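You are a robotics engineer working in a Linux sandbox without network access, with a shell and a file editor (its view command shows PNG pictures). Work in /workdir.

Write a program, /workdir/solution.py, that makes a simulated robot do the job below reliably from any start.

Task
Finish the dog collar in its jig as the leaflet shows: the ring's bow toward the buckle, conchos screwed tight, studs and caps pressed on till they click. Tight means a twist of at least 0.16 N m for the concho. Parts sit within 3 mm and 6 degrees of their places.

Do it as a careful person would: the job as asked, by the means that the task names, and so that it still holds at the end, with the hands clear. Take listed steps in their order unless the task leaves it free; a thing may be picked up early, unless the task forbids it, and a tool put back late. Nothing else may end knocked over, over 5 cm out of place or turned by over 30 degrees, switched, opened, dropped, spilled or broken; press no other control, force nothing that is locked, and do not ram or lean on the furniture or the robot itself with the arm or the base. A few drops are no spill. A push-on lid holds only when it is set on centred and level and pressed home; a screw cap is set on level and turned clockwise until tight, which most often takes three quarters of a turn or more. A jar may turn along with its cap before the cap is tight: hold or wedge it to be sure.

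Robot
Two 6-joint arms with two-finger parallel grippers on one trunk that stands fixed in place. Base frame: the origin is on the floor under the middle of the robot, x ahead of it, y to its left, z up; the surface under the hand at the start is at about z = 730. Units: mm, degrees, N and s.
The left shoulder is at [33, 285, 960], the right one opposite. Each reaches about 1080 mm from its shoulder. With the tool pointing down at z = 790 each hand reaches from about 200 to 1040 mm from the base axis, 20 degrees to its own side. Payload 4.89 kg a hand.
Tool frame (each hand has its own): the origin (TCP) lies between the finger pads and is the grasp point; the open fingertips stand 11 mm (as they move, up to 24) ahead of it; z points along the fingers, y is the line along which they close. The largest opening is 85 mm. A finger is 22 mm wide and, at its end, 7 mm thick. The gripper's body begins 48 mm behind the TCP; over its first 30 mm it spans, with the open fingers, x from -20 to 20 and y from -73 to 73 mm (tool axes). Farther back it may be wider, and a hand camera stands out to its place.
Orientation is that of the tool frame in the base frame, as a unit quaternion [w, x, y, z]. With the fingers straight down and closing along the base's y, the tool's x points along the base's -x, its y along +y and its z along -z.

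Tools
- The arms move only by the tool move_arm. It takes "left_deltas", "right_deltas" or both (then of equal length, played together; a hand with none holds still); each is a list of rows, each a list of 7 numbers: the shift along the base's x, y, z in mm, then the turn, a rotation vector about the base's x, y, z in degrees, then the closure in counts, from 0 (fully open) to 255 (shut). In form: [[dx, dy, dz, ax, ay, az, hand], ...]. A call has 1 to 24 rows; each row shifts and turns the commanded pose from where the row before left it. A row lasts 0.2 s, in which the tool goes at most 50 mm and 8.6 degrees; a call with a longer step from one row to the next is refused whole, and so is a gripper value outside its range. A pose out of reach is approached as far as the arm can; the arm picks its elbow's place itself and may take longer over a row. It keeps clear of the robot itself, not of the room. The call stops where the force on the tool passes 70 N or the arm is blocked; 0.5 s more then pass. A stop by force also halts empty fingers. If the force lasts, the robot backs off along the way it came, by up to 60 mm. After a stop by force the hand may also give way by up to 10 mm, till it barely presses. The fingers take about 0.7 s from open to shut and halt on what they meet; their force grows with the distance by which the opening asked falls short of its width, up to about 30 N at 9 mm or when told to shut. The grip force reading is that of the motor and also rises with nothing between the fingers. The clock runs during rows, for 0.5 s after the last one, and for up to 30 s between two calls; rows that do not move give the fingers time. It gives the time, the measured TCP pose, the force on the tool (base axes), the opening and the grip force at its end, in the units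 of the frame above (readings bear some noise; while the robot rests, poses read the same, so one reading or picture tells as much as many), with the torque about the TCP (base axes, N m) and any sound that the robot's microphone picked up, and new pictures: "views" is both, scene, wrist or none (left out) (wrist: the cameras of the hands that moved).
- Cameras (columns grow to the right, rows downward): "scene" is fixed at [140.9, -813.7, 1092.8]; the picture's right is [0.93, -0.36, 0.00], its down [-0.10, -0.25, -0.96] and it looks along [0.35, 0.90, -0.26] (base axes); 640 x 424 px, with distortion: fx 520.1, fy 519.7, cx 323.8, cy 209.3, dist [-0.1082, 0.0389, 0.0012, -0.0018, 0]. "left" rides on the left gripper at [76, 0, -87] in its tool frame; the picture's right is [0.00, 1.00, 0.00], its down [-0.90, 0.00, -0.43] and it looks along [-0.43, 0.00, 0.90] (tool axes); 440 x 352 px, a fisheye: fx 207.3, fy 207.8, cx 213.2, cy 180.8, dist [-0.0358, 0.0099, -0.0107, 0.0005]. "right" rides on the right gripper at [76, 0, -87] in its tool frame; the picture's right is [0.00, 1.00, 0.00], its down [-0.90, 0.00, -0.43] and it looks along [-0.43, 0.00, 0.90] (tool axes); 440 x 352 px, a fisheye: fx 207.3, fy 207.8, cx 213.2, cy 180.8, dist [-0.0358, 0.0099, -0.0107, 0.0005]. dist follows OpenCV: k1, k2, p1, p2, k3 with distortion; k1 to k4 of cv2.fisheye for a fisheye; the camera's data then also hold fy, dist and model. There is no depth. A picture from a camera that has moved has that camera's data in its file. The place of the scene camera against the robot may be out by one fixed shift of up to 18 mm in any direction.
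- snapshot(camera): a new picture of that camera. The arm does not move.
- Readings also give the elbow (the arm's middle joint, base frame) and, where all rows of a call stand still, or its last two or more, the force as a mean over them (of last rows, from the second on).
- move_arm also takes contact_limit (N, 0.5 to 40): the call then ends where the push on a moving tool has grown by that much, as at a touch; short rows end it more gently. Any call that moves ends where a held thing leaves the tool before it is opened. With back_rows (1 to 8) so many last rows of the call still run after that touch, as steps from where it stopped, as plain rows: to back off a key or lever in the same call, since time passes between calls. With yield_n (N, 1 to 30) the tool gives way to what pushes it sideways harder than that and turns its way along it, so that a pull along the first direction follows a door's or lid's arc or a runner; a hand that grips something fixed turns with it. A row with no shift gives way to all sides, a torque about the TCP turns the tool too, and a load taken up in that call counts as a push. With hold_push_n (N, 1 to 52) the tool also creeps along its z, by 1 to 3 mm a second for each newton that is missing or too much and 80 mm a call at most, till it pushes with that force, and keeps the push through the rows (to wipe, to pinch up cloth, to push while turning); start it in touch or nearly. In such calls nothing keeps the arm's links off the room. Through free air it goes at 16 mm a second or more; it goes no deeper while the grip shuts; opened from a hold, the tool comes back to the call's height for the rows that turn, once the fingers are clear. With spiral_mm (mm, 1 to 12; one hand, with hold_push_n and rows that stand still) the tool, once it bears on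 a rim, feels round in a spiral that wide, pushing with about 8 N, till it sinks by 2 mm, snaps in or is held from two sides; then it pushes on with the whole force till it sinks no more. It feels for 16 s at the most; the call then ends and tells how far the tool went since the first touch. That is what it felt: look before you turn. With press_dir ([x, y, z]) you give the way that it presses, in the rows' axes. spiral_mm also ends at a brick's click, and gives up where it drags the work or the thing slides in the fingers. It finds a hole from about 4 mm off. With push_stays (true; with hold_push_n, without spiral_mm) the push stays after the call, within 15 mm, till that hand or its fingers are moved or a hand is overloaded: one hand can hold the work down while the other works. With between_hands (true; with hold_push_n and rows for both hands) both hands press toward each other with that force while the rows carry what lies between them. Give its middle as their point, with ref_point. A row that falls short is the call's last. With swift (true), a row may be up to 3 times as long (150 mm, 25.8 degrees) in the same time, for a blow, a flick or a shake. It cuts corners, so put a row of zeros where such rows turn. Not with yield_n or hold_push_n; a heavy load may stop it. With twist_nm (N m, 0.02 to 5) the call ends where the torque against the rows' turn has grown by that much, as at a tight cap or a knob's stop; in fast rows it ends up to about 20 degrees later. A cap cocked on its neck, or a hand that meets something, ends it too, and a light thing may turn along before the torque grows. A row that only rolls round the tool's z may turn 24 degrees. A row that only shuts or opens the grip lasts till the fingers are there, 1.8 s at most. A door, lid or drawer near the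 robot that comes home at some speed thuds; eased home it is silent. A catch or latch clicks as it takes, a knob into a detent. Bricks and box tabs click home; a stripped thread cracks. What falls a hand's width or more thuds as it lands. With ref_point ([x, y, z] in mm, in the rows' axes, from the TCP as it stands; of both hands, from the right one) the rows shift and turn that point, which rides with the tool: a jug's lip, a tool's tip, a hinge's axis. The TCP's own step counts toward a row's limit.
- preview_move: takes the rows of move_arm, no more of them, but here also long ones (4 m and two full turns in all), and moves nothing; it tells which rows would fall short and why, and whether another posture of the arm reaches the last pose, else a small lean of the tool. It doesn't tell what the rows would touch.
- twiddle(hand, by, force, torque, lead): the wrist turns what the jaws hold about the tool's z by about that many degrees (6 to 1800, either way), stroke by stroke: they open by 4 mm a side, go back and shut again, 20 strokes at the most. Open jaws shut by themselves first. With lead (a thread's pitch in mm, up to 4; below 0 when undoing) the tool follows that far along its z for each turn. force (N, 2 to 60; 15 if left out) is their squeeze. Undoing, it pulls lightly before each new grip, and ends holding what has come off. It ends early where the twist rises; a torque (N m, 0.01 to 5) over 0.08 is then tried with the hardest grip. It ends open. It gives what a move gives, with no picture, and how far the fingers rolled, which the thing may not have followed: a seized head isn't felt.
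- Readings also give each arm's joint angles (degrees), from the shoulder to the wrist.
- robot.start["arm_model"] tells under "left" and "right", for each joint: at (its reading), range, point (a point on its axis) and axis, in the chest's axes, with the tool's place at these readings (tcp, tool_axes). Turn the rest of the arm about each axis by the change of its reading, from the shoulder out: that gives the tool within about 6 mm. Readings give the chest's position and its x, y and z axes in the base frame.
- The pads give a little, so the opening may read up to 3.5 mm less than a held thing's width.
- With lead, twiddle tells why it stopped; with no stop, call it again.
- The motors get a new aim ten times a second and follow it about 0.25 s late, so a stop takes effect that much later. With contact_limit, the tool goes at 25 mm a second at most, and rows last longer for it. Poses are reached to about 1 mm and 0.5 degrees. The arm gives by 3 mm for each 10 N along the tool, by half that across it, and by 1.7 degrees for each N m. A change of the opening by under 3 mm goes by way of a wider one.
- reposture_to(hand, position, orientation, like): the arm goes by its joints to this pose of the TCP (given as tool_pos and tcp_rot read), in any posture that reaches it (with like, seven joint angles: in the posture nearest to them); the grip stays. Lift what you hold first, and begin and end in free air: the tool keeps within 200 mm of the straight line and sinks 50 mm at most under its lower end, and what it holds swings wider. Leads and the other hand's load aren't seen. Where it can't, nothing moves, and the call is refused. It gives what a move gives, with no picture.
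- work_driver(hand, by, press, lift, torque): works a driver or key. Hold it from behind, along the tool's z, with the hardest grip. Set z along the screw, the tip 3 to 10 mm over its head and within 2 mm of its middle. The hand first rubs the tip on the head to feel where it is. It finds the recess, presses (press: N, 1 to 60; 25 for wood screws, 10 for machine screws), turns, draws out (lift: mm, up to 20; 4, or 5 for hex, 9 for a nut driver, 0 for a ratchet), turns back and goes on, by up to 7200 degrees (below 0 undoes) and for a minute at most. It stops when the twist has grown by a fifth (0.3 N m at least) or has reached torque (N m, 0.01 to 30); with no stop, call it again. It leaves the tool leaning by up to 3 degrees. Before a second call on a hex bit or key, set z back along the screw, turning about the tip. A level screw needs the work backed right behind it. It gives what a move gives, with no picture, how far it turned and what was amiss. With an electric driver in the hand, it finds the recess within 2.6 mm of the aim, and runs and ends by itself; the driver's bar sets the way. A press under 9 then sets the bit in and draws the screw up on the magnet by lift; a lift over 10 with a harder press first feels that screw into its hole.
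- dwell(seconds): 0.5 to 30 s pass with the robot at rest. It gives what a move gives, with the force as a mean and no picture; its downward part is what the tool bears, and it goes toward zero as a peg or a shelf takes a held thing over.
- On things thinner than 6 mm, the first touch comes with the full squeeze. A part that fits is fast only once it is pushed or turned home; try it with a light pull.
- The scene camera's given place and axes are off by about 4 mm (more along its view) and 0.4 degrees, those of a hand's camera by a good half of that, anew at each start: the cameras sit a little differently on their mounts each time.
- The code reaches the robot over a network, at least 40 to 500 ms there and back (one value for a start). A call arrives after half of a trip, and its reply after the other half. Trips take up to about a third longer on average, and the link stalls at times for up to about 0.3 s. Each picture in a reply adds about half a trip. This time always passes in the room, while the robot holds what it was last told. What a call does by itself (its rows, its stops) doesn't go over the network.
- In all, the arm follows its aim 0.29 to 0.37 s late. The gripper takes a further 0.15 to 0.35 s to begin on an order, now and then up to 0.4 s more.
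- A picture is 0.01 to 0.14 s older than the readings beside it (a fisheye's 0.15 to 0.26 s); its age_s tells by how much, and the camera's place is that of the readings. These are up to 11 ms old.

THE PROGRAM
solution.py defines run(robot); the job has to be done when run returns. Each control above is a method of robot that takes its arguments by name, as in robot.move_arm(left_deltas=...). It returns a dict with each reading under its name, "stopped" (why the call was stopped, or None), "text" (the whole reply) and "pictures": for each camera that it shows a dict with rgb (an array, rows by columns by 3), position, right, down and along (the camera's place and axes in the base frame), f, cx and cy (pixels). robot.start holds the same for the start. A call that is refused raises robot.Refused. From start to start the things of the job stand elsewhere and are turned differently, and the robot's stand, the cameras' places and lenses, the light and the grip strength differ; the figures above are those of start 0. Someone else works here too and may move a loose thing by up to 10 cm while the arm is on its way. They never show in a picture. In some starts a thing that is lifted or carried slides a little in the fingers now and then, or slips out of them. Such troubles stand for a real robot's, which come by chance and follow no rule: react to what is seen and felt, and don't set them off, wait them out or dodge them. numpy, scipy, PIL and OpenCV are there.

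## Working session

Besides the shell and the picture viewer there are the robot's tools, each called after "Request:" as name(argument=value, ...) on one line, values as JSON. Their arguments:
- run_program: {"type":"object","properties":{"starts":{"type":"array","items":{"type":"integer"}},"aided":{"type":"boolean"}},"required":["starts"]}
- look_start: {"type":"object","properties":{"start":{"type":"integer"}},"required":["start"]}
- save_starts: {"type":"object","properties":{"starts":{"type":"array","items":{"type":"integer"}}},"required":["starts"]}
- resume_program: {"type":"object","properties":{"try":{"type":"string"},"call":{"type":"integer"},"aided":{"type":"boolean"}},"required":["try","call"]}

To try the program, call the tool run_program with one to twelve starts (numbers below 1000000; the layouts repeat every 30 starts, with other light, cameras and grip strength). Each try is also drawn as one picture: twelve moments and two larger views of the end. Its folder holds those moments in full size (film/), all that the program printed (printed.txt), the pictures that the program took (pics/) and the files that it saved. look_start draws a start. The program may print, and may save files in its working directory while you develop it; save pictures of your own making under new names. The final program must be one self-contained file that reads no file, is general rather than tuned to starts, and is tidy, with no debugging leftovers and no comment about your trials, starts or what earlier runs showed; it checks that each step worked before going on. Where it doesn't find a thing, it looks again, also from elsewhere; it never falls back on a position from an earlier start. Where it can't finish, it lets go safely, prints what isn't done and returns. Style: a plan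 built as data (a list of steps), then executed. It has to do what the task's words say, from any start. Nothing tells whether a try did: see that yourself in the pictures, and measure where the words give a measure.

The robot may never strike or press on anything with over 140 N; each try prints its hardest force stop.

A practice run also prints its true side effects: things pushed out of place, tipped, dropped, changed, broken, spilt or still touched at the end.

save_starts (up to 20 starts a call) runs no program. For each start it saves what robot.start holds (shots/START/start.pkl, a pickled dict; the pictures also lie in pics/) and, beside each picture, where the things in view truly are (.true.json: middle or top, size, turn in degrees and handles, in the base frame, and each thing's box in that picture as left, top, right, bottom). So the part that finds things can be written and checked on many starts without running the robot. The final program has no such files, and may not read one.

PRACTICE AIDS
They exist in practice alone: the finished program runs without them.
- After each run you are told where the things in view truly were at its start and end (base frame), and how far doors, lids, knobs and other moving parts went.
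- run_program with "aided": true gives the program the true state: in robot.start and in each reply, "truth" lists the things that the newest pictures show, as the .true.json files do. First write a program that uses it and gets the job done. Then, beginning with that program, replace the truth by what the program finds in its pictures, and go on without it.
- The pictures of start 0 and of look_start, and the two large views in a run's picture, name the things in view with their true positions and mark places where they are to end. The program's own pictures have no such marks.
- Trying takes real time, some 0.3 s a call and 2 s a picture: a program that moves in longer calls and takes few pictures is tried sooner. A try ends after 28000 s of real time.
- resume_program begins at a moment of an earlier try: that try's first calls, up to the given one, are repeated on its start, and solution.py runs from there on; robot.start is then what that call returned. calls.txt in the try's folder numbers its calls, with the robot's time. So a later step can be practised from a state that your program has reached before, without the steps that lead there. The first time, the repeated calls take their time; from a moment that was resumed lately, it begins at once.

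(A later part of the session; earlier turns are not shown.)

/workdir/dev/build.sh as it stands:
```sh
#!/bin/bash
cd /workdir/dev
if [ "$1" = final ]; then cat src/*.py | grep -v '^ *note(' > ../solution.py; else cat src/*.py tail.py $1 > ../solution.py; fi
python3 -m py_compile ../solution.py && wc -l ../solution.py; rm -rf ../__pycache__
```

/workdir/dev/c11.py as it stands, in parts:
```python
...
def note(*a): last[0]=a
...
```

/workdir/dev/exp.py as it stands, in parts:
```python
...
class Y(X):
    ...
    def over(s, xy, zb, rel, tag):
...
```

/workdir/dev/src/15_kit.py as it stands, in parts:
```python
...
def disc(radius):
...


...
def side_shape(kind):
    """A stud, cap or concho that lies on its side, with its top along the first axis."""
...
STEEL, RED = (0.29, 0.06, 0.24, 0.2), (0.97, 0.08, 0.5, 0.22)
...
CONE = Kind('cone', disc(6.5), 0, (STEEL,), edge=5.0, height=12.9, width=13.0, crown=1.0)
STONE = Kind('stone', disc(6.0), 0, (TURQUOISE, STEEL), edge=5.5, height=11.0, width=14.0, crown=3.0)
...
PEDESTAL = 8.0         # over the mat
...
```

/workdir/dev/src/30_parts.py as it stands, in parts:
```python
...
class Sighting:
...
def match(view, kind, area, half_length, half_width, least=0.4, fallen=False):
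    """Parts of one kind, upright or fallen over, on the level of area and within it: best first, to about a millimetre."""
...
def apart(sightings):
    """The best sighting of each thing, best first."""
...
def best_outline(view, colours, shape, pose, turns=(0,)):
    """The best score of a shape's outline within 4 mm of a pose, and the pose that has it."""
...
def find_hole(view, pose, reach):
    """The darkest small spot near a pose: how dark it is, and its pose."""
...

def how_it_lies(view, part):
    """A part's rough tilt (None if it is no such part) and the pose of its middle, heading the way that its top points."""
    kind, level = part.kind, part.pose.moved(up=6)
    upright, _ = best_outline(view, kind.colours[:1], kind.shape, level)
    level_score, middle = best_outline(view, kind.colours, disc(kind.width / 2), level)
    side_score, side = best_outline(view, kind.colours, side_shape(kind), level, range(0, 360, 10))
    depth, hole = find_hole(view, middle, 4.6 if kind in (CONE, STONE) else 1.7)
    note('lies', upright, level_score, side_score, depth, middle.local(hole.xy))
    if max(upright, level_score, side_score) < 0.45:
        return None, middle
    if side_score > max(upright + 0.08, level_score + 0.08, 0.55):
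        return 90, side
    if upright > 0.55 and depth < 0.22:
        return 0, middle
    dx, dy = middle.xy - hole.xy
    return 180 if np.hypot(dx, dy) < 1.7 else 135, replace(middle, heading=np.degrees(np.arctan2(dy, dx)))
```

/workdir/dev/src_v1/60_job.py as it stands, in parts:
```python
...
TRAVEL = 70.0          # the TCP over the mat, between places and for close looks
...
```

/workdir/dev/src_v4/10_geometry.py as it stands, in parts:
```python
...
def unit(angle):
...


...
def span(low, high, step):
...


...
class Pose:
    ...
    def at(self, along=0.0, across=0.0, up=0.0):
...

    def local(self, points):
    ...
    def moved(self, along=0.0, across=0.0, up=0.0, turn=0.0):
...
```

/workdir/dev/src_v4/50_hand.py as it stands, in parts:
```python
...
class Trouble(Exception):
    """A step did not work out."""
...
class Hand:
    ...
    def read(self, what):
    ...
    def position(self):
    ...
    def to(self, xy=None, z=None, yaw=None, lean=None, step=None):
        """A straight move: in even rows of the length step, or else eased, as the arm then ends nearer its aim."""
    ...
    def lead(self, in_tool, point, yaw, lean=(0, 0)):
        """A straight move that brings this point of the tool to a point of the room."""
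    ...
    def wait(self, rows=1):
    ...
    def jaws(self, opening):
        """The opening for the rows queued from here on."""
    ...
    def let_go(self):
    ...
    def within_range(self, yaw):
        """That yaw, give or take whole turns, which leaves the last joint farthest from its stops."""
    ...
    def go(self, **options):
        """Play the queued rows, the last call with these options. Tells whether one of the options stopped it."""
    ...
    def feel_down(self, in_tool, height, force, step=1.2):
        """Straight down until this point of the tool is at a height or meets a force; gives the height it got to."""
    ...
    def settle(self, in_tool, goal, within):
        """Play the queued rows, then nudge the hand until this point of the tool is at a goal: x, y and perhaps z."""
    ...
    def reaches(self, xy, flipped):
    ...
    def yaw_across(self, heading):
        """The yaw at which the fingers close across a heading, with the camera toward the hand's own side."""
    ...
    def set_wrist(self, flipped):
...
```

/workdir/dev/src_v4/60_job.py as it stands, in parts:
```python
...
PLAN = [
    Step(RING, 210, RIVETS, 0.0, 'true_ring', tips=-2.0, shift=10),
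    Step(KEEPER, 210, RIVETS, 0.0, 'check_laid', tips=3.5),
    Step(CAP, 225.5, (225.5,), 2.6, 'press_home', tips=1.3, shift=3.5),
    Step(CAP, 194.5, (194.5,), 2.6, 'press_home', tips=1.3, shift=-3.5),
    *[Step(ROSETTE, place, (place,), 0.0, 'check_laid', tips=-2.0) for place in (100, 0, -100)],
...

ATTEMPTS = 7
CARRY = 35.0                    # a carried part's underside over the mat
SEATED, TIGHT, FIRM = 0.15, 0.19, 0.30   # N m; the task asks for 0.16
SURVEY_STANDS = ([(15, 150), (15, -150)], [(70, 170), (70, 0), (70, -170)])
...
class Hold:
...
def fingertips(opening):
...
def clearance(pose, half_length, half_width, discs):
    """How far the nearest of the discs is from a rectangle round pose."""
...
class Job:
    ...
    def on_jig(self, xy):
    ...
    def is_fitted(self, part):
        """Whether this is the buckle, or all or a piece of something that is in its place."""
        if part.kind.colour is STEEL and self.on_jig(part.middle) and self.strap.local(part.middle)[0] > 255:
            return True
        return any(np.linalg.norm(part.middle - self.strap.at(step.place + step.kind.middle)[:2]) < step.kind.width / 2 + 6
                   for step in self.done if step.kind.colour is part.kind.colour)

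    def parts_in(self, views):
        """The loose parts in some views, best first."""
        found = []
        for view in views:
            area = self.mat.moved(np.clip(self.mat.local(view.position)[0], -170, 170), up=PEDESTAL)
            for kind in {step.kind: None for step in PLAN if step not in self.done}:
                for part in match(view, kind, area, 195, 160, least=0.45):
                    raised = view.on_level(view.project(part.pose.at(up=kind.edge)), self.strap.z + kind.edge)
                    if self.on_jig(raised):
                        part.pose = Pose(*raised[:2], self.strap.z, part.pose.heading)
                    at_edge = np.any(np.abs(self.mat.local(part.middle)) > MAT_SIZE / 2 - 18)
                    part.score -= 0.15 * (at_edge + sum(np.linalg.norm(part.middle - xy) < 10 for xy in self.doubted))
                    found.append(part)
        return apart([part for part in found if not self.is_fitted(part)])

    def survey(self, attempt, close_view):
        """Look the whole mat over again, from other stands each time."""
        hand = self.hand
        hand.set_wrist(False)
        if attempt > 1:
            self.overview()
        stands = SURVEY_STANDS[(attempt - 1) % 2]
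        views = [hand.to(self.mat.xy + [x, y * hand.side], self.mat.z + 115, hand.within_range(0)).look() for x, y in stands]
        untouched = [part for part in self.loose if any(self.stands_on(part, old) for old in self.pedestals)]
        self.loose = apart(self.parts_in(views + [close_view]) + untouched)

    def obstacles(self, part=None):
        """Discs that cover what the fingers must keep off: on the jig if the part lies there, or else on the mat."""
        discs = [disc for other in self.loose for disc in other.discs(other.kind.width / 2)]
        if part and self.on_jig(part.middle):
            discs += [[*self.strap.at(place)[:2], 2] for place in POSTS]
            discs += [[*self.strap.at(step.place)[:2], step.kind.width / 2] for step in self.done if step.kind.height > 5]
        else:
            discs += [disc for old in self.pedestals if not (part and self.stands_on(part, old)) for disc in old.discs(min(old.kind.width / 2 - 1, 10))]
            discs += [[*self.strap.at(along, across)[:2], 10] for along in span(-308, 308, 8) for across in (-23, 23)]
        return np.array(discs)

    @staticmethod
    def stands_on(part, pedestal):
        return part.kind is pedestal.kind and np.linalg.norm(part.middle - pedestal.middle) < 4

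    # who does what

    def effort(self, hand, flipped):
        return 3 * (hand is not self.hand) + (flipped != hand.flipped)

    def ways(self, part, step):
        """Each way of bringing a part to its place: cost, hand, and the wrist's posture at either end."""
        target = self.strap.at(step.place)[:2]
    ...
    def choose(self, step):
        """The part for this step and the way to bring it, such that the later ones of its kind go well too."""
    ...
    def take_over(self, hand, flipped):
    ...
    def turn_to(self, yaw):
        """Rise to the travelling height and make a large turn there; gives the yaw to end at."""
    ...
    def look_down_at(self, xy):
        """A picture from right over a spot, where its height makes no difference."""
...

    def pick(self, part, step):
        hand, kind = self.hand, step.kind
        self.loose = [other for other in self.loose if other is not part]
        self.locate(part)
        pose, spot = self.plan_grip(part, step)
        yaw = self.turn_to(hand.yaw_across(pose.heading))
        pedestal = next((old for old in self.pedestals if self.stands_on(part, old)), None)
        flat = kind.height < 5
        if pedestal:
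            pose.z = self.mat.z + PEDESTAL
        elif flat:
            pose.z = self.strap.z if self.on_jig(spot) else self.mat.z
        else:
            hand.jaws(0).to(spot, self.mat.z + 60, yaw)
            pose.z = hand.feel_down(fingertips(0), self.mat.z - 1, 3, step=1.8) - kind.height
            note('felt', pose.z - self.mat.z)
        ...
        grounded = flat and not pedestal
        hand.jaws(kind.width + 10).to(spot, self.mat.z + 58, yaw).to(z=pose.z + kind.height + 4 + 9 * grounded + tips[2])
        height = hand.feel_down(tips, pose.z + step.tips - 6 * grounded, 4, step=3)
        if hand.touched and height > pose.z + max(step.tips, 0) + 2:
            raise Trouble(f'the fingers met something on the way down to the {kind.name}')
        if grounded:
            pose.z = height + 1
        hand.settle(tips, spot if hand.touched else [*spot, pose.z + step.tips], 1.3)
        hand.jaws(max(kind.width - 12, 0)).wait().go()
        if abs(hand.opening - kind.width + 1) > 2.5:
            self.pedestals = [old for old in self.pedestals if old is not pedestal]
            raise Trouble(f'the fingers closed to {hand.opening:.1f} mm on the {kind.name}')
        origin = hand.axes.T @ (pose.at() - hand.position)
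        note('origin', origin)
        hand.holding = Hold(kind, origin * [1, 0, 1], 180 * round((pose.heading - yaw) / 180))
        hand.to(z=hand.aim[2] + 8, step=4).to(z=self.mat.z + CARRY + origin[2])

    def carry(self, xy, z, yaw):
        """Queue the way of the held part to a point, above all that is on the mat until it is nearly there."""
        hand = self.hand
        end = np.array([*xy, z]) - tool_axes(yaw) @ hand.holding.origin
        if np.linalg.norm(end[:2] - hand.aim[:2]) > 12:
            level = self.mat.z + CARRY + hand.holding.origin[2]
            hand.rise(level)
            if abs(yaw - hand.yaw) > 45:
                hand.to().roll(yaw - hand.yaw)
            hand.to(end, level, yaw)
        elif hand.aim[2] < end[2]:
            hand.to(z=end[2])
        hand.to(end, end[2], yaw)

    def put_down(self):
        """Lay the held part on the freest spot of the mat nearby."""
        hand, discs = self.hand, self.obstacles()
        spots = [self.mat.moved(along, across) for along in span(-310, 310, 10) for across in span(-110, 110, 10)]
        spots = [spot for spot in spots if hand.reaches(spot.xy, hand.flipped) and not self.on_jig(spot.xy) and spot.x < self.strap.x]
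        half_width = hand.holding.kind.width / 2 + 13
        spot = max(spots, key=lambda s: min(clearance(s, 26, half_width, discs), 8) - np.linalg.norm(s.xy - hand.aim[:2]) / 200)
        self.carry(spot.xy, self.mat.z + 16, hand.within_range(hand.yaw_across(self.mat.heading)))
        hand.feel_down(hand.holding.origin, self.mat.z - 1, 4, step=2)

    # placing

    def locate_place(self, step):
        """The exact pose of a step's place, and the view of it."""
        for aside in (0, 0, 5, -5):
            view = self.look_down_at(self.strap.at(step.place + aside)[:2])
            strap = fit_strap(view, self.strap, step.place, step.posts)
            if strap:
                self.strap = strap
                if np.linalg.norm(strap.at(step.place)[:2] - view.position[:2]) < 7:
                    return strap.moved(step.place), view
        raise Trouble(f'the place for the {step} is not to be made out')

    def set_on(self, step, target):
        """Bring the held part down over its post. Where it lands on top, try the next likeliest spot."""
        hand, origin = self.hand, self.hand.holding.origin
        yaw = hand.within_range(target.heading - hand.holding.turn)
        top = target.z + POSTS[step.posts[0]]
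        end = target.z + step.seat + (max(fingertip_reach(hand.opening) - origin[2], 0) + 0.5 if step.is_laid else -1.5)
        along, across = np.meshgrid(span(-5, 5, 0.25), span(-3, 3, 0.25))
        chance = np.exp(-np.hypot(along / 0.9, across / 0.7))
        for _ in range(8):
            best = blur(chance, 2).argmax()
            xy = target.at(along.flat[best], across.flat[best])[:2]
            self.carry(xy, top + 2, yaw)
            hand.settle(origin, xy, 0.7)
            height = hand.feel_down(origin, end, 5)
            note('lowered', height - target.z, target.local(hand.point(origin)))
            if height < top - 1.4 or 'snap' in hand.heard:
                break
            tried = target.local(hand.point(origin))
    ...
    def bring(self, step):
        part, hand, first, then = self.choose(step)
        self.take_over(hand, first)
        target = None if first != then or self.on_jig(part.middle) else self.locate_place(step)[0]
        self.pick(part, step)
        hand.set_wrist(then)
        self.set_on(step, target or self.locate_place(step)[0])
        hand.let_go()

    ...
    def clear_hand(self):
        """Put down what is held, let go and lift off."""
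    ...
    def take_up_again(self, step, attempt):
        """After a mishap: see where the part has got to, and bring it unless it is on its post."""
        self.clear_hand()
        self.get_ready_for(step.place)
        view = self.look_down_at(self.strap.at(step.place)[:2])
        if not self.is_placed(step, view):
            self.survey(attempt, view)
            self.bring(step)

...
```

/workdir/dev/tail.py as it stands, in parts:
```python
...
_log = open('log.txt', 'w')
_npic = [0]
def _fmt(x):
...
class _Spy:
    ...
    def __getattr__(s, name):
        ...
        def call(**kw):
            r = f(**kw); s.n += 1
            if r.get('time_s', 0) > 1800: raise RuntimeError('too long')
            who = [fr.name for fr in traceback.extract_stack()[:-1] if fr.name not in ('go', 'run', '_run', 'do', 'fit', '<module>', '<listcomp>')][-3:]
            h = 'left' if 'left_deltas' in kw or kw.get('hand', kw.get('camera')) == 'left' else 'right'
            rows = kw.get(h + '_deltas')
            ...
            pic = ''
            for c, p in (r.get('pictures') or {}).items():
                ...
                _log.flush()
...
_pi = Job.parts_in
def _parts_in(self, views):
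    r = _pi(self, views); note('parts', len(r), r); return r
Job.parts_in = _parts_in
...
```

```bash
cd /workdir/dev; python3 - <<'E'
def sub(f,a,b):
    s=open(f).read(); assert s.count(a)==1,(f,a,s.count(a)); open(f,'w').write(s.replace(a,b))
p='src/30_parts.py'
s=open(p).read()
s=s[:s.index('def how_it_lies')]+'''def how_it_lies(view, part):
    """A part's rough tilt (None if it is no such part) and the pose of its middle, heading the way that its top points."""
    kind, level = part.kind, part.pose.moved(up=6)
    upright, _ = best_outline(view, kind.colours[:1], kind.shape, level)
    round_score, middle = best_outline(view, kind.colours, disc(kind.width / 2), level)
    side_score, side = best_outline(view, kind.colours, side_shape(kind), level, range(0, 360, 10))
    hole_reach, hole_depth = (4.6, 0.2) if kind in (CONE, STONE) else (1.7, 0.38)  # studs also rest aslant
    depth, hole = find_hole(view, middle, hole_reach)
    note('lies', upright, round_score, side_score, depth, middle.local(hole.xy))
    if max(upright, round_score, side_score) < 0.45:
        return None, middle
    if side_score > max(upright, round_score, 0.52) + 0.08:
        return 90, side
    if upright > 0.45 and depth < hole_depth:
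        return 0, middle
    dx, dy = middle.xy - hole.xy
    return 180 if np.hypot(dx, dy) < 1.7 else 135, replace(middle, heading=np.degrees(np.arctan2(dy, dx)))
'''
open(p,'w').write(s)
j='src/60_job.py'
sub(j,'''        if part.kind.colour is STEEL and self.on_jig''','''        if STEEL in part.kind.colours and self.on_jig''')
sub(j,"if step.kind.colour is part.kind.colour)","if step.kind.colours[0] in part.kind.colours)")
sub(j,'''    def parts_in(self, views):
        """The loose parts in some views, best first."""
        found = []
        for view in views:
            area = self.mat.moved(np.clip(self.mat.local(view.position)[0], -170, 170), up=PEDESTAL)
            for kind in {step.kind: None for step in PLAN if step not in self.done}:
                for part in match(view, kind, area, 195, 160, least=0.45):
''','''    def parts_in(self, views, dropped=None):
        """The loose parts in some views, best first; those of the kind that was dropped may have fallen over."""
        found = []
        searches = [(kind, False) for kind in dict.fromkeys(step.kind for step in PLAN if step not in self.done)]
        if dropped and dropped.crown:
            searches.append((dropped, True))
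        for view in views:
            area = self.mat.moved(np.clip(self.mat.local(view.position)[0], -170, 170), up=PEDESTAL)
            for kind, fallen in searches:
                for part in match(view, kind, area, 195, 160, least=0.45, fallen=fallen):
''')
sub(j,'''                    part.score -= 0.15 * (at_edge + sum(''','''                    part.score -= 0.15 * (2 * fallen + at_edge + sum(''')
sub(j,"def survey(self, attempt, close_view):","def survey(self, kind, attempt, close_view):")
sub(j,'''        untouched = [part for part in self.loose if any(self.stands_on(part, old) for old in self.pedestals)]
        self.loose = apart(self.parts_in(views + [close_view]) + untouched)''','''        untouched = [part for part in self.loose if self.pedestal_of(part)]
        self.loose = apart(self.parts_in(views + [close_view], kind) + untouched)''')
sub(j,"self.survey(attempt, view)","self.survey(step.kind, attempt, view)")
sub(j,'''            discs += [disc for old in self.pedestals if not (part and self.stands_on(part, old)) for disc in old.discs(min(old.kind.width / 2 - 1, 10))]
''','''            others = [old for old in self.pedestals if not part or old is not self.pedestal_of(part)]
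            discs += [disc for old in others for disc in old.discs(min(old.kind.width / 2 - 1, 10))]
''')
sub(j,'''    @staticmethod
    def stands_on(part, pedestal):
        return part.kind is pedestal.kind and np.linalg.norm(part.middle - pedestal.middle) < 4
''','''    def pedestal_of(self, part):
        """The pedestal that a part still stands on, if any."""
        return next((old for old in self.pedestals if old.kind is part.kind and np.linalg.norm(part.middle - old.middle) < 4), None)

    def free_spot(self, yaw, half_length, half_width, off_strap, stretch):
        """The freest spot nearby on the near side of the jig, for a hand that must reach these distances along its yaw."""
        hand, discs = self.hand, self.obstacles()
        spots = [replace(self.mat.moved(along, across), heading=yaw) for along in span(-310, 310, 5) for across in span(-120, 120, 5)]
        spots = [spot for spot in spots if spot.x < self.strap.x and abs(self.strap.local(spot.xy)[1]) > off_strap
                 and all(hand.reaches(spot.at(along)[:2], hand.flipped) for along in stretch)]
        if not spots:
            raise Trouble(f'the {hand.name} hand has nowhere to put anything down')
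        return max(spots, key=lambda s: min(clearance(s, half_length, half_width, discs), 12) - np.linalg.norm(s.xy - hand.aim[:2]) / 200)
''')
sub(j,"        pedestal = next((old for old in self.pedestals if self.stands_on(part, old)), None)\n","        pedestal = self.pedestal_of(part)\n")
s=open(j).read()
a=s.index("    def put_down(self):"); b=s.index("    # placing")
s=s[:a]+'''    def put_down(self):
        """Lay the held part on a free spot of the mat."""
        hand = self.hand
        yaw = hand.within_range(hand.yaw_across(self.mat.heading))
        spot = self.free_spot(yaw, 26, hand.holding.kind.width / 2 + 13, off_strap=40, stretch=[0])
        self.carry(spot.xy, self.mat.z + 16, yaw)
        hand.feel_down(hand.holding.origin, self.mat.z - 1, 4, step=2)

    # standing up what has fallen over

    def inspect(self, part):
        """Look down at a stray part; gives its tilt and the pose of its middle."""
        for _ in range(3):
            part.pose.z = self.strap.z if self.on_jig(part.middle) else self.mat.z
            view = self.look_down_at(part.middle)
            near = [seen for seen in match(view, part.kind, part.pose, 35, 35, least=0.35, fallen=True)
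                    if not self.is_fitted(seen) and not self.pedestal_of(seen)]
            if not near:
                break
            part.pose = min(near, key=lambda seen: np.linalg.norm(seen.middle - part.middle) - 40 * seen.score).pose
            if np.linalg.norm(part.middle - view.position[:2]) < 6:
                tilt, pose = how_it_lies(view, part)
                note('LIES', tilt, pose)
                if tilt is None:
                    break
                return tilt, pose
        self.doubted.append(part.middle)
        raise Trouble(f'the stray {part.kind.name} is not where it was seen')

    def grip_aslant(self, part, tilt, pose):
        """Grip a fallen part with the corners of the fingers, the hand leaning the way that the part's top points."""
        hand, kind, discs = self.hand, part.kind, self.obstacles(part)
        inset = 0.35 * kind.width if tilt == 90 else 6.0

        def lean(grip):
            return -30 * (not hand.flipped and hand.reaches(grip.at(125)[:2], False))

        def worth(turn):
            grip = pose.moved(turn=turn)
            return min(clearance(grip.moved(inset - 9), 15, kind.width / 2 + 13, discs), 4) - lean(grip) / 10 - abs(turn) / 60

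        grip = pose.moved(turn=max(span(-180, 165, 15) if tilt == 180 else span(-15, 15, 15), key=worth))
        corner, spot, ground = fingertips(kind.width) + [11 if lean(grip) else 8, 0, 0], grip.at(inset)[:2], part.pose.z
        yaw = self.turn_to(grip.heading + 180)
        hand.jaws(kind.width + 10)
        for height in (self.mat.z + 45, ground + kind.width + 4):
            hand.lead(corner, [*spot, height], yaw, (0, lean(grip)))
        height = hand.feel_down(corner, ground + 0.7, 4, step=2.5)
        if height > ground + 4:
            raise Trouble(f'the fingers met something on the way down to the fallen {kind.name}')
        hand.settle(corner, spot if hand.touched else [*spot, ground + 0.7], 1.2)
        self.squeeze(kind)
        hand.holding = Hold(kind, corner, 0)
        hand.to(z=self.mat.z + TRAVEL).to(lean=(0, 0))

    def turn_over(self, part):
        """If a stray part has fallen over, give it a quarter turn toward upright and tell so."""
        hand, kind = self.hand, part.kind
        tilt, pose = self.inspect(part)
        if not tilt:
            return False
        self.loose = [other for other in self.loose if other is not part]
        self.grip_aslant(part, tilt, pose)
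        hand.set_wrist(False)
        yaw = self.turn_to(-90 * hand.side)
        spot = self.free_spot(yaw, 22, kind.width / 2 + 14, off_strap=80, stretch=[-130, 0, 210])
        corner = fingertips(kind.width) - [11, 0, 0]
        hand.to(spot.xy, self.mat.z + TRAVEL, yaw)
        for height in (30, 6):
            hand.lead(corner, spot.at(-6, up=height), yaw, (0, 60))
        hand.feel_down(corner, self.mat.z + 1, 4, step=2)
        hand.let_go().wait().to(z=self.mat.z + 50).to(z=self.mat.z + TRAVEL, lean=(0, 0)).go()
        self.loose.insert(0, Sighting(kind, spot.moved(-10), 1.0))
        return True

'''+s[b:]
open(j,'w').write(s)
sub(j,'''        hand.jaws(max(kind.width - 12, 0)).wait().go()
        if abs(hand.opening - kind.width + 1) > 2.5:
            self.pedestals = [old for old in self.pedestals if old is not pedestal]
            raise Trouble(f'the fingers closed to {hand.opening:.1f} mm on the {kind.name}')
''','''        try:
            self.squeeze(kind)
        except Trouble:
            self.pedestals = [old for old in self.pedestals if old is not pedestal]
            raise
''')
sub(j,'''    def pick(self, part, step):''','''    def squeeze(self, kind):
        hand = self.hand
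        hand.jaws(max(kind.width - 12, 0)).wait().go()
        if abs(hand.opening - kind.width + 1) > 2.5:
            raise Trouble(f'the fingers closed to {hand.opening:.1f} mm on the {kind.name}')

    def pick(self, part, step):''')
sub(j,'''        part, hand, first, then = self.choose(step)
        self.take_over(hand, first)
''','''        for turns_left in range(TURN_OVERS, -1, -1):
            part, hand, first, then = self.choose(step)
            self.take_over(hand, first)
            if not (turns_left and step.kind.crown and not self.pedestal_of(part) and self.turn_over(part)):
                break
''')
sub(j,"ATTEMPTS = 7\n","ATTEMPTS = 7\nTURN_OVERS = 6\n")
sub(j,"            hand.to(end, level, yaw)\n        elif","            hand.to(end, level, yaw, (0, 0))\n        elif")
sub(j,"        hand.to(end, end[2], yaw)\n","        hand.to(end, end[2], yaw, (0, 0))\n")
E
grep -n "stands_on" src/*; ./build.sh; python3 lg.py 2>/dev/null | head -3; cat st.sh; cat lg.py; cat sc.py
```

```text
1345 ../solution.py
#!/bin/bash
# st.sh RUN step-regex
awk -v pat="$2" '/# STEP/{on=($0~pat)} on' /workdir/runs/$1/log.txt | grep -v "# parts" | sed -E "s/\{'stops so far': '[^']*'\}?//; s/\{'stops so far.*//; s/stopped in row ([0-9]+) \(\w+ hand\): (.{0,22})[^{]*/STOP\1 \2 /; s/_run_module_as_main.|_run_code.|look_down_at.|take_up_again.|\{'views': 'wrist'\}//g; s/,//g; s/ T\[[^]]*\]//; s/ j6 \S+//; s/'contact_limit': /cl/; s/ F\[-?[01]\.[0-9]+ -?[01]\.[0-9]+ -?[01]\.[0-9]+\]//; s/ +/ /g" | cut -c1-${3:-150}
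import sys,re
# lg.py run first last [regex]
L=open('/workdir/runs/%s/log.txt'%sys.argv[1]).read().split('\n')
a,b=int(sys.argv[2]),int(sys.argv[3]); n=0
for l in L:
    m=re.match(r'(\d+) ',l)
    if m: n=int(m.group(1))
    if not a<=n<=b: continue
    if len(sys.argv)>4 and not re.search(sys.argv[4],l): continue
    l=re.sub(r"_run_module_as_main/|_run_code/|look_down_at/|\{'views': 'wrist'\} |'stops so far': '[^']*'|[,']",'',l)
    l=re.sub(r'stopped in row (\d+) \(\w+ hand\): (.{0,28})[^{]*',r'STOP\1 \2 ',l).replace('the force on the tool change','F').replace('contact_limit: ','cl')
    l=re.sub(r' T\[(\S+) (\S+) (\S+)\]',lambda m:m.group(0) if max(abs(float(x)) for x in m.groups())>.065 else '',l)
    l=re.sub(r' F\[(\S+) (\S+) (\S+)\]',lambda m:m.group(0) if max(abs(float(x)) for x in m.groups())>1.25 else '',l)
    print(re.sub(r' +',' ',l)[:220])
import re,sys,glob
for f in sorted(sum((glob.glob('/workdir/runs/%s*/log.txt'%a) for a in sys.argv[1:]),[])):
    out=[];j=None
    for l in open(f):
        if '# STEP concho' in l: out.append('\n   '); tot=0
        m=re.search(r'# lowered (\S+)',l)
        if m and out and 'cone' not in cur and 'concho' in cur: out.append('lo'+m.group(1))
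        m2=re.search(r'# STEP (.*)',l)
        if m2: cur=m2.group(1)
        m=re.search(r' j6 (\S+) F\[.*?\] T\[\S+ \S+ (\S+)\] w(\S+)',l)
        if m:
            side=1 if l.split()[2]=='l' else -1
            if 'twist_nm' in l:
                d=side*(j-float(m.group(1))); tot+=d
                if 'stopped' in l or tot>990: out.append('%d%s(lim %.2f, T%s w%s)'%(tot,'S' if 'stopped' in l else '',float(re.search(r"twist_nm': (?:np.float64\()?([0-9.]+)",l).group(1)),m.group(2),m.group(3)))
            j=float(m.group(1))
            if 'crack' in l: out.append('CRACK')
    print(f.split('/')[-2],' '.join(out))
```

```bash
cd /workdir/dev; sed -i "s/r.get('time_s', 0) > 1800/r.get('time_s', 0) > LIMIT/; s/^_npic = \[0\]/LIMIT = 2500/" tail.py; cat > exp5.py <<'E'


# ======== tumbling drop tests
import random
_rng = random.Random()
_state = {'drop': False}
_pick = Job.pick
def _pick2(self, part, step):
    _pick(self, part, step)
    if _state['drop'] and step.kind.crown:
        _state['drop'] = False
        hand = self.hand
        f = _rng.uniform(0, 1.0)
        xy = part.middle * (1 - f) + f * self.strap.at(step.place)[:2]
        lean = _rng.uniform(25, 45) * unit(_rng.uniform(0, 360)) * [1, 1] if not hand.flipped else (0, 0)
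        lean = (lean[0] * .6, abs(lean[1]))
        try:
            hand.to(z=self.mat.z + 65).to(xy, lean=lean).wait().go()
        except Trouble:
            pass
        note('DROP', xy, lean)
        hand.jaws(step.kind.width + 8).wait(2).to(lean=(0, 0)).jaws(0).wait(3).go()
Job.pick = _pick2
_inspect = Job.inspect
def _inspect2(self, part):
    try:
        return _inspect(self, part)
    finally:
        T = sorted(self.hand.reply.get('truth') or [], key=lambda t: np.linalg.norm(np.array(t['centre'][:2]) - part.middle))[:1]
        note('TRUTH', self.hand.name, self.hand.flipped, [(t['name'], t['centre'], t.get('tilt')) for t in T])
Job.inspect = _inspect2
_do = Job.do
def _do2(self, step):
    _state['drop'] = _rng.random() < PDROP
    try: _do(self, step)
    except Trouble as t:
        note('GAVEUP', str(t)); self.clear_hand(); self.done.append(step)
Job.do = _do2
Job.screw_tight = lambda self, step: None
PDROP = 0.6
ATTEMPTS = 5
LIMIT = 4000
E
./build.sh exp5.py
```

```text
1387 ../solution.py
```

Request:
run_program(starts=[0,9,21,10], aided=true)

```text
start 0: the program crashed; ended at 165 s after 56 calls; force stops 0; side effects: none; picture: runs/028_start0/film.png
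truly, at the start (base frame, mm): dee ring middle [340.0, 281.0, 755.0], turned -90.0 degrees; ring keeper middle [270.0, 276.0, 757.0], turned -90.0 degrees; leather rosette middle [340.0, -4.0, 754.0], turned -90.0 degrees; leather rosette middle [340.0, -74.0, 754.0], turned -90.0 degrees; leather rosette middle [340.0, -144.0, 754.0], turned -90.0 degrees; rivet cap middle [340.0, 206.0, 757.0], turned -90.0 degrees; rivet cap middle [270.0, 206.0, 757.0], turned -90.0 degrees; cone stud middle [340.0, 136.0, 759.0], turned -90.0 degrees; cone stud middle [270.0, 136.0, 759.0], turned -90.0 degrees; cone stud middle [340.0, 66.0, 759.0], turned -90.0 degrees; cone stud middle [270.0, 66.0, 759.0], turned -90.0 degrees; concho middle [270.0, -4.0, 758.0], turned -90.0 degrees; concho middle [270.0, -74.0, 758.0], turned -90.0 degrees; concho middle [270.0, -144.0, 758.0], turned -90.0 degrees; turquoise stud middle [340.0, -214.0, 758.0], turned -90.0 degrees; turquoise stud middle [270.0, -214.0, 758.0], turned -90.0 degrees
truly, at the end (base frame, mm): dee ring middle [434.0, 221.0, 764.0], turned -91.0 degrees; ring keeper middle [435.0, 206.0, 765.0], turned -90.0 degrees; leather rosette middle [340.0, -4.0, 754.0], turned -90.0 degrees; leather rosette middle [340.0, -74.0, 754.0], turned -90.0 degrees; leather rosette middle [340.0, -144.0, 754.0], turned -90.0 degrees; rivet cap middle [382.0, 202.0, 749.0], turned -90.0 degrees; rivet cap middle [435.0, 222.0, 769.0], turned -90.0 degrees; cone stud middle [340.0, 136.0, 759.0], turned -90.0 degrees; cone stud middle [270.0, 136.0, 759.0], turned -90.0 degrees; cone stud middle [340.0, 66.0, 759.0], turned -90.0 degrees; cone stud middle [270.0, 66.0, 759.0], turned -90.0 degrees; concho middle [270.0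, -4.0, 758.0], turned -90.0 degrees; concho middle [270.0, -74.0, 758.0], turned -90.0 degrees; concho middle [270.0, -144.0, 758.0], turned -90.0 degrees; turquoise stud middle [340.0, -214.0, 758.0], turned -90.0 degrees; turquoise stud middle [270.0, -214.0, 758.0], turned -90.0 degrees
rivet cap at +194.5 mm: the rivet cap slipped out of the fingers
Traceback (most recent call last):
  File "solution.py", line 1341, in run
    try: _run(spy)
         ~~~~^^^^^
  File "solution.py", line 1281, in run
    job.do(step)
    ~~~~~~^^^^^^
  File "solution.py", line 1380, in _do2
    try: _do(self, step)
         ~~~^^^^^^^^^^^^
  File "solution.py", line 1264, in do
    self.take_up_again(step, attempt)
    ~~~~~~~~~~~~~~~~~~^^^^^^^^^^^^^^^
  File "solution.py", line 1254, in take_up_again
    self.survey(step.kind, attempt, view)
    ~~~~~~~~~~~^^^^^^^^^^^^^^^^^^^^^^^^^^
  File "solution.py", line 830, in survey
    self.loose = apart(self.parts_in(views + [close_view], kind) + untouched)
                       ~~~~~~~~~~~~~^^^^^^^^^^^^^^^^^^^^^^^^^^^^
TypeError: _parts_in() takes 2 positional arguments but 3 were given

start 9: the program crashed; ended at 154 s after 58 calls; force stops 0; side effects: none; picture: runs/028_start9/film.png
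truly, at the start (base frame, mm): dee ring middle [390.0, 181.0, 755.0], turned -90.0 degrees; ring keeper middle [320.0, 176.0, 757.0], turned -90.0 degrees; leather rosette middle [390.0, -104.0, 754.0], turned -90.0 degrees; leather rosette middle [390.0, -174.0, 754.0], turned -90.0 degrees; leather rosette middle [390.0, -244.0, 754.0], turned -90.0 degrees; rivet cap middle [390.0, 106.0, 757.0], turned -90.0 degrees; rivet cap middle [320.0, 106.0, 757.0], turned -90.0 degrees; cone stud middle [390.0, 36.0, 759.0], turned -90.0 degrees; cone stud middle [320.0, 36.0, 759.0], turned -90.0 degrees; cone stud middle [390.0, -34.0, 759.0], turned -90.0 degrees; cone stud middle [320.0, -34.0, 759.0], turned -90.0 degrees; concho middle [320.0, -104.0, 758.0], turned -90.0 degrees; concho middle [320.0, -174.0, 758.0], turned -90.0 degrees; concho middle [320.0, -244.0, 758.0], turned -90.0 degrees; turquoise stud middle [390.0, -314.0, 758.0], turned -90.0 degrees; turquoise stud middle [320.0, -314.0, 758.0], turned -90.0 degrees
truly, at the end (base frame, mm): dee ring middle [486.0, 124.0, 764.0], turned -92.0 degrees; ring keeper middle [486.0, 107.0, 765.0], turned -90.0 degrees; leather rosette middle [390.0, -104.0, 754.0], turned -90.0 degrees; leather rosette middle [390.0, -174.0, 754.0], turned -90.0 degrees; leather rosette middle [390.0, -244.0, 754.0], turned -90.0 degrees; rivet cap middle [411.0, 118.0, 749.0], turned -99.0 degrees; rivet cap middle [320.0, 106.0, 757.0], turned -90.0 degrees; cone stud middle [390.0, 36.0, 759.0], turned -90.0 degrees; cone stud middle [320.0, 36.0, 759.0], turned -90.0 degrees; cone stud middle [390.0, -34.0, 759.0], turned -90.0 degrees; cone stud middle [320.0, -34.0, 759.0], turned -90.0 degrees; concho middle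 [320.0, -104.0, 758.0], turned -90.0 degrees; concho middle [320.0, -174.0, 758.0], turned -90.0 degrees; concho middle [320.0, -244.0, 758.0], turned -90.0 degrees; turquoise stud middle [390.0, -314.0, 758.0], turned -90.0 degrees; turquoise stud middle [320.0, -314.0, 758.0], turned -90.0 degrees
rivet cap at +225.5 mm: the rivet cap slipped out of the fingers
Traceback (most recent call last):
  File "solution.py", line 1341, in run
    try: _run(spy)
         ~~~~^^^^^
  File "solution.py", line 1281, in run
    job.do(step)
    ~~~~~~^^^^^^
  File "solution.py", line 1380, in _do2
    try: _do(self, step)
         ~~~^^^^^^^^^^^^
  File "solution.py", line 1264, in do
    self.take_up_again(step, attempt)
    ~~~~~~~~~~~~~~~~~~^^^^^^^^^^^^^^^
  File "solution.py", line 1254, in take_up_again
    self.survey(step.kind, attempt, view)
    ~~~~~~~~~~~^^^^^^^^^^^^^^^^^^^^^^^^^^
  File "solution.py", line 830, in survey
    self.loose = apart(self.parts_in(views + [close_view], kind) + untouched)
                       ~~~~~~~~~~~~~^^^^^^^^^^^^^^^^^^^^^^^^^^^^
TypeError: _parts_in() takes 2 positional arguments but 3 were given

start 21: the program crashed; ended at 119 s after 39 calls; force stops 0; side effects: none; picture: runs/028_start21/film.png
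truly, at the start (base frame, mm): dee ring middle [440.0, 381.0, 755.0], turned -90.0 degrees; ring keeper middle [370.0, 376.0, 757.0], turned -90.0 degrees; leather rosette middle [440.0, 96.0, 754.0], turned -90.0 degrees; leather rosette middle [440.0, 26.0, 754.0], turned -90.0 degrees; leather rosette middle [440.0, -44.0, 754.0], turned -90.0 degrees; rivet cap middle [440.0, 306.0, 757.0], turned -90.0 degrees; rivet cap middle [370.0, 306.0, 757.0], turned -90.0 degrees; cone stud middle [440.0, 236.0, 759.0], turned -90.0 degrees; cone stud middle [370.0, 236.0, 759.0], turned -90.0 degrees; cone stud middle [440.0, 166.0, 759.0], turned -90.0 degrees; cone stud middle [370.0, 166.0, 759.0], turned -90.0 degrees; concho middle [370.0, 96.0, 758.0], turned -90.0 degrees; concho middle [370.0, 26.0, 758.0], turned -90.0 degrees; concho middle [370.0, -44.0, 758.0], turned -90.0 degrees; turquoise stud middle [440.0, -114.0, 758.0], turned -90.0 degrees; turquoise stud middle [370.0, -114.0, 758.0], turned -90.0 degrees
truly, at the end (base frame, mm): dee ring middle [536.0, 321.0, 764.0], turned -91.0 degrees; ring keeper middle [536.0, 305.0, 765.0], turned -90.0 degrees; leather rosette middle [440.0, 96.0, 754.0], turned -90.0 degrees; leather rosette middle [440.0, 26.0, 754.0], turned -90.0 degrees; leather rosette middle [440.0, -44.0, 754.0], turned -90.0 degrees; rivet cap middle [440.0, 306.0, 757.0], turned -90.0 degrees; rivet cap middle [509.0, 357.0, 763.0], turned -154.0 degrees; cone stud middle [440.0, 236.0, 759.0], turned -90.0 degrees; cone stud middle [370.0, 236.0, 759.0], turned -90.0 degrees; cone stud middle [440.0, 166.0, 759.0], turned -90.0 degrees; cone stud middle [370.0, 166.0, 759.0], turned -90.0 degrees; concho middle [370.0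, 96.0, 758.0], turned -90.0 degrees; concho middle [370.0, 26.0, 758.0], turned -90.0 degrees; concho middle [370.0, -44.0, 758.0], turned -90.0 degrees; turquoise stud middle [440.0, -114.0, 758.0], turned -90.0 degrees; turquoise stud middle [370.0, -114.0, 758.0], turned -90.0 degrees
rivet cap at +225.5 mm: the rivet cap slipped out of the fingers
Traceback (most recent call last):
  File "solution.py", line 1341, in run
    try: _run(spy)
         ~~~~^^^^^
  File "solution.py", line 1281, in run
    job.do(step)
    ~~~~~~^^^^^^
  File "solution.py", line 1380, in _do2
    try: _do(self, step)
         ~~~^^^^^^^^^^^^
  File "solution.py", line 1264, in do
    self.take_up_again(step, attempt)
    ~~~~~~~~~~~~~~~~~~^^^^^^^^^^^^^^^
  File "solution.py", line 1254, in take_up_again
    self.survey(step.kind, attempt, view)
    ~~~~~~~~~~~^^^^^^^^^^^^^^^^^^^^^^^^^^
  File "solution.py", line 830, in survey
    self.loose = apart(self.parts_in(views + [close_view], kind) + untouched)
                       ~~~~~~~~~~~~~^^^^^^^^^^^^^^^^^^^^^^^^^^^^
TypeError: _parts_in() takes 2 positional arguments but 3 were given

start 10: the program crashed; ended at 269 s after 92 calls; force stops 0; side effects: none; picture: runs/028_start10/film.png
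truly, at the start (base frame, mm): dee ring middle [340.0, 381.0, 755.0], turned -90.0 degrees; ring keeper middle [270.0, 376.0, 757.0], turned -90.0 degrees; leather rosette middle [340.0, 96.0, 754.0], turned -90.0 degrees; leather rosette middle [340.0, 26.0, 754.0], turned -90.0 degrees; leather rosette middle [340.0, -44.0, 754.0], turned -90.0 degrees; rivet cap middle [340.0, 306.0, 757.0], turned -90.0 degrees; rivet cap middle [270.0, 306.0, 757.0], turned -90.0 degrees; cone stud middle [340.0, 236.0, 759.0], turned -90.0 degrees; cone stud middle [270.0, 236.0, 759.0], turned -90.0 degrees; cone stud middle [340.0, 166.0, 759.0], turned -90.0 degrees; cone stud middle [270.0, 166.0, 759.0], turned -90.0 degrees; concho middle [270.0, 96.0, 758.0], turned -90.0 degrees; concho middle [270.0, 26.0, 758.0], turned -90.0 degrees; concho middle [270.0, -44.0, 758.0], turned -90.0 degrees; turquoise stud middle [340.0, -114.0, 758.0], turned -90.0 degrees; turquoise stud middle [270.0, -114.0, 758.0], turned -90.0 degrees
truly, at the end (base frame, mm): dee ring middle [435.0, 323.0, 764.0], turned -91.0 degrees; ring keeper middle [435.0, 307.0, 765.0], turned -90.0 degrees; leather rosette middle [435.0, 197.0, 763.0], turned -90.0 degrees; leather rosette middle [435.0, 96.0, 763.0], turned -90.0 degrees; leather rosette middle [435.0, -3.0, 763.0], turned -89.0 degrees; rivet cap middle [435.0, 291.0, 769.0], turned -90.0 degrees; rivet cap middle [435.0, 322.0, 769.0], turned -90.0 degrees; cone stud middle [340.0, 236.0, 759.0], turned -90.0 degrees; cone stud middle [270.0, 236.0, 759.0], turned -90.0 degrees; cone stud middle [340.0, 166.0, 759.0], turned -90.0 degrees; cone stud middle [270.0, 166.0, 759.0], turned -90.0 degrees; concho middle [378.0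, 163.0, 750.0], turned -90.0 degrees; concho middle [270.0, 26.0, 758.0], turned -90.0 degrees; concho middle [270.0, -44.0, 758.0], turned -90.0 degrees; turquoise stud middle [340.0, -114.0, 758.0], turned -90.0 degrees; turquoise stud middle [270.0, -114.0, 758.0], turned -90.0 degrees
concho at +100 mm: the concho slipped out of the fingers
Traceback (most recent call last):
  File "solution.py", line 1341, in run
    try: _run(spy)
         ~~~~^^^^^
  File "solution.py", line 1281, in run
    job.do(step)
    ~~~~~~^^^^^^
  File "solution.py", line 1380, in _do2
    try: _do(self, step)
         ~~~^^^^^^^^^^^^
  File "solution.py", line 1264, in do
    self.take_up_again(step, attempt)
    ~~~~~~~~~~~~~~~~~~^^^^^^^^^^^^^^^
  File "solution.py", line 1254, in take_up_again
    self.survey(step.kind, attempt, view)
    ~~~~~~~~~~~^^^^^^^^^^^^^^^^^^^^^^^^^^
  File "solution.py", line 830, in survey
    self.loose = apart(self.parts_in(views + [close_view], kind) + untouched)
                       ~~~~~~~~~~~~~^^^^^^^^^^^^^^^^^^^^^^^^^^^^
TypeError: _parts_in() takes 2 positional arguments but 3 were given
```

```bash
cd /workdir/dev; sed -i 's/^def _parts_in(self, views):/def _parts_in(self, *a):/; s/r = _pi(self, views);/r = _pi(self, *a);/' tail.py; ./build.sh exp5.py; python3 -m pyflakes ../solution.py 2>&1 | head
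```

```text
1387 ../solution.py
python3.13: No module named pyflakes
```

Request:
run_program(starts=[21], aided=true)

```text
start 21: the program crashed; ended at 592 s after 204 calls; force stops 0; side effects: none; picture: runs/029_start21/film.png
truly, at the start (base frame, mm): dee ring middle [440.0, 381.0, 755.0], turned -90.0 degrees; ring keeper middle [370.0, 376.0, 757.0], turned -90.0 degrees; leather rosette middle [440.0, 96.0, 754.0], turned -90.0 degrees; leather rosette middle [440.0, 26.0, 754.0], turned -90.0 degrees; leather rosette middle [440.0, -44.0, 754.0], turned -90.0 degrees; rivet cap middle [440.0, 306.0, 757.0], turned -90.0 degrees; rivet cap middle [370.0, 306.0, 757.0], turned -90.0 degrees; cone stud middle [440.0, 236.0, 759.0], turned -90.0 degrees; cone stud middle [370.0, 236.0, 759.0], turned -90.0 degrees; cone stud middle [440.0, 166.0, 759.0], turned -90.0 degrees; cone stud middle [370.0, 166.0, 759.0], turned -90.0 degrees; concho middle [370.0, 96.0, 758.0], turned -90.0 degrees; concho middle [370.0, 26.0, 758.0], turned -90.0 degrees; concho middle [370.0, -44.0, 758.0], turned -90.0 degrees; turquoise stud middle [440.0, -114.0, 758.0], turned -90.0 degrees; turquoise stud middle [370.0, -114.0, 758.0], turned -90.0 degrees
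truly, at the end (base frame, mm): leather rosette middle [536.0, 197.0, 763.0], turned -90.0 degrees; leather rosette middle [536.0, 97.0, 763.0], turned -90.0 degrees; leather rosette middle [536.0, -2.0, 763.0], turned -91.0 degrees; cone stud middle [536.0, 261.0, 768.0], turned -90.0 degrees; cone stud middle [536.0, 133.0, 768.0], turned -86.0 degrees; cone stud middle [536.0, 61.0, 768.0], turned -90.0 degrees; cone stud middle [487.0, 56.0, 750.0], turned 44.0 degrees; concho middle [536.0, 197.0, 772.0], turned -90.0 degrees; concho middle [536.0, 97.0, 772.0], turned -90.0 degrees; concho middle [536.0, -3.0, 772.0], turned 175.0 degrees; turquoise stud middle [440.0, -114.0, 758.0], turned -90.0 degrees; turquoise stud middle [370.0, -114.0, 758.0], turned -90.0 degrees; turquoise stud middle [440.0, -184.0, 758.0], turned -90.0 degrees; turquoise stud middle [370.0, -184.0, 758.0], turned -90.0 degrees; dog collar work board middle [475.0, 96.0, 746.0], turned -90.0 degrees; collar strap middle [536.0, 107.0, 763.0], turned -90.0 degrees
rivet cap at +225.5 mm: the rivet cap slipped out of the fingers
rivet cap at +225.5 mm: the rivet cap slipped out of the fingers
rivet cap at +194.5 mm: the rivet cap slipped out of the fingers
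concho at -100 mm: the concho slipped out of the fingers
cone at +36 mm: the cone slipped out of the fingers
Traceback (most recent call last):
  File "solution.py", line 1341, in run
    try: _run(spy)
         ~~~~^^^^^
  File "solution.py", line 1281, in run
    job.do(step)
    ~~~~~~^^^^^^
  File "solution.py", line 1380, in _do2
    try: _do(self, step)
         ~~~^^^^^^^^^^^^
  File "solution.py", line 1266, in do
    self.bring(step)
    ~~~~~~~~~~^^^^^^
  File "solution.py", line 1131, in bring
    self.set_on(step, target or self.locate_place(step)[0])
    ~~~~~~~~~~~^^^^^^^^^^^^^^^^^^^^^^^^^^^^^^^^^^^^^^^^^^^^
  File "solution.py", line 1098, in set_on
    hand, origin = self.hand, self.hand.holding.origin
                              ^^^^^^^^^^^^^^^^^^^^^^^^
AttributeError: 'NoneType' object has no attribute 'origin'
```

```bash
cd /workdir; python3 dev/lg.py 029_start21 0 999 'STEP|DROP|LIES|TRUTH|TROUBLE|GAVE|felt' | cut -c1-130; python3 dev/lg.py 029_start21 200 999 | cut -c1-200 | head -12
```

```text
 # STEP ring at +210 mm
 # STEP keeper at +210 mm
 # STEP rivet cap at +225.5 mm
 # DROP [461.65 309.66] [-11.35 29.72]
 # TROUBLE the rivet cap slipped out of the fingers
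 # LIES 0 <454.00 327.00 751.14 h490.0>
 # TRUTH left False [[rivet cap [453.00 327.00 749.00] 0]]
 # felt -0.28
 # TROUBLE the rivet cap slipped out of the fingers
 # LIES 0 <453.51 328.09 751.14 h350.0>
 # TRUTH left False [[rivet cap [453.00 328.00 749.00] 0]]
 # felt -0.28
 # STEP rivet cap at +194.5 mm
 # DROP [379.93 305.57] [-22.18 22.61]
 # TROUBLE the rivet cap slipped out of the fingers
 # LIES 0 <371.50 320.86 751.14 h270.0>
 # TRUTH left False [[rivet cap [371.00 321.00 749.00] 0]]
 # felt -0.18
 # STEP rosette at +100 mm
 # STEP rosette at +0 mm
 # STEP rosette at -100 mm
 # STEP concho at +100 mm
 # STEP concho at +0 mm
 # STEP concho at -100 mm
 # DROP [500.35 -11.50] [-19.81 11.32]
 # TROUBLE the concho slipped out of the fingers
 # LIES 0 <487.00 -6.36 751.14 h90.0>
 # TRUTH left False [[concho [486.00 -7.00 750.00] 0]]
 # felt -0.28
 # STEP cone at +164 mm
 # STEP cone at +36 mm
 # DROP [451.55 186.21] [-3.70 24.88]
 # TROUBLE the cone slipped out of the fingers
 # LIES 0 <450.00 205.50 751.14 h90.0>
 # TRUTH left False [[cone stud [449.00 205.00 751.00] 0]]
 # felt -0.28
 # STEP cone at -36 mm
 # STEP cone at -164 mm
 # DROP [479.89 12.87] [4.48 26.82]
200 579.9 l _pick2/pick/feel_down n9 p[370.6 166.3 794.0] e[-89.8 -0.0 -0.2] j6 -70 w23.4 
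201 582.0 l _pick2/pick/feel_down n7 {cl4} p[371.0 167.5 778.8] e[-89.8 0.1 -0.1] j6 -70 w23.4 
202 583.4 l _pick2/pick/squeeze n1 p[370.8 167.5 777.8] e[-89.8 0.1 -0.1] j6 -70 w12.3 
 # origin [-1.21 -0.06 24.66]
203 587.9 l _do2/bring/_pick2 n18 p[480.7 12.4 810.0] e[-89.9 -4.3 26.7] j6 -48 w0.0 STOP18 the held thing left the tool {STOP18 the held thing left the tool 
 # DROP [479.89 12.87] [4.48 26.82]
204 591.6 l _do2/bring/_pick2 n9 p[480.6 12.5 810.0] e[-89.8 -0.2 0.0] j6 -59 w0.0 
Traceback (most recent call last):
 File "solution.py" line 1341 in run
 try: _run(spy)
 ~~~~^^^^^
 File "solution.py" line 1281 in run
```

```bash
cd /workdir; dev/st.sh 029_start21 "rivet cap at .225" 190 | sed -n 14,48p
```

```text
36 108.0 l _do2/clear_hand n4 p[461.7 309.3 815.5] e[-90.3 -0.1 -0.1] w10.1 
37 110.5 l look n9 p[531.9 247.4 814.4] e[-90.3 -0.1 -0.1] w10.1 PIC15
38 114.0 l survey/look n13 p[490.3 244.7 859.7] e[0.0 -0.2 0.1] w10.1 PIC16
39 117.6 l survey/look n14 p[490.1 -55.2 860.8] e[-0.1 -0.2 0.1] w10.1 PIC17
40 123.7 l inspect/look n20 p[458.2 255.6 815.1] e[-90.3 -0.1 -0.2] w10.1 PIC18
41 125.3 l inspect/look n4 p[452.7 254.4 815.7] e[-90.3 -0.1 -0.2] w10.1 PIC19
 # lies 0.77 0.77 0.68 0.11 [0.50 -1.50]
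 # LIES 0 <454.00 327.00 751.14 h490.0>
 # TRUTH left False [[rivet cap [453.00 327.00 749.00] 0]]
42 128.2 l locate_place/look n9 p[534.0 249.4 814.6] e[-90.3 -0.1 -0.2] w10.1 PIC20
 # fit_strap <535.92 96.49 761.94 h90.0>
43 131.3 l locate/look n9 p[452.4 254.7 814.3] e[-90.3 -0.1 -0.2] w10.1 PIC21
 # pinpoint <454.09 326.90 745.14 h490.0>
44 133.6 l _pick2/pick/feel_down n7 p[453.9 330.4 804.7] e[-90.3 -0.1 -0.2] w0.0 
45 137.9 l _pick2/pick/feel_down n22 {cl3} p[454.6 330.5 776.7] e[-90.3 -0.1 -0.2] w0.0 STOP18 the force on the tool {'stopped in row 18 (left hand)': "the force on the tool changed by as mu
 # felt -0.28
46 140.6 l _pick2/pick/feel_down n10 p[454.0 330.3 780.2] e[-90.3 -0.2 -0.1] w22.2 
47 142.4 l _pick2/pick/feel_down n5 {cl4} p[454.3 329.8 769.8] e[-90.3 -0.2 -0.1] w22.2 
48 143.7 l _pick2/pick/squeeze n1 p[454.3 329.8 769.8] e[-90.3 -0.2 -0.1] w11.5 
 # origin [-2.87 -0.30 24.95]
49 146.6 l bring/set_on/settle n16 p[493.5 327.3 804.8] e[-90.3 0.2 0.0] w0.0 STOP12 the held thing left th {'stopped in row 12 (left hand)': 'the held thing left the tool; the commanded pos
 # TROUBLE the rivet cap slipped out of the fingers
50 148.9 l _do2/clear_hand n5 p[492.9 327.2 815.1] e[-90.3 0.2 0.0] w10.0 
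51 151.5 l look n9 p[533.3 248.1 814.9] e[-89.8 0.2 0.1] w10.0 PIC22
52 155.8 l survey/overview/look n17 p[419.6 -0.6 1050.5] e[-0.1 -0.1 -0.3] w10.0 PIC23
 # find_strap <532.00 97.50 761.94 h90.0>
53 159.9 l survey/look n16 p[544.2 264.6 860.6] e[-0.1 -0.1 -0.3] w10.0 PIC24
54 162.9 l survey/look n11 p[545.1 94.9 860.8] e[-0.1 -0.1 -0.3] w10.0 PIC25
55 166.0 l survey/look n11 p[544.3 -75.2 860.7] e[-0.1 -0.1 -0.3] w10.0 PIC26
56 172.6 l inspect/look n21 p[455.0 254.8 814.5] e[-90.0 0.2 0.2] w10.0 PIC27
 # lies 0.78 0.78 0.70 0.09 [0.50 1.50]
 # LIES 0 <453.51 328.09 751.14 h350.0>
 # TRUTH left False [[rivet cap [453.00 328.00 749.00] 0]]
57 175.2 l locate_place/look n8 p[528.8 249.3 814.9] e[-90.0 0.2 0.2] w10.0 PIC28
 # fit_strap <534.81 95.97 761.94 h89.8>
```

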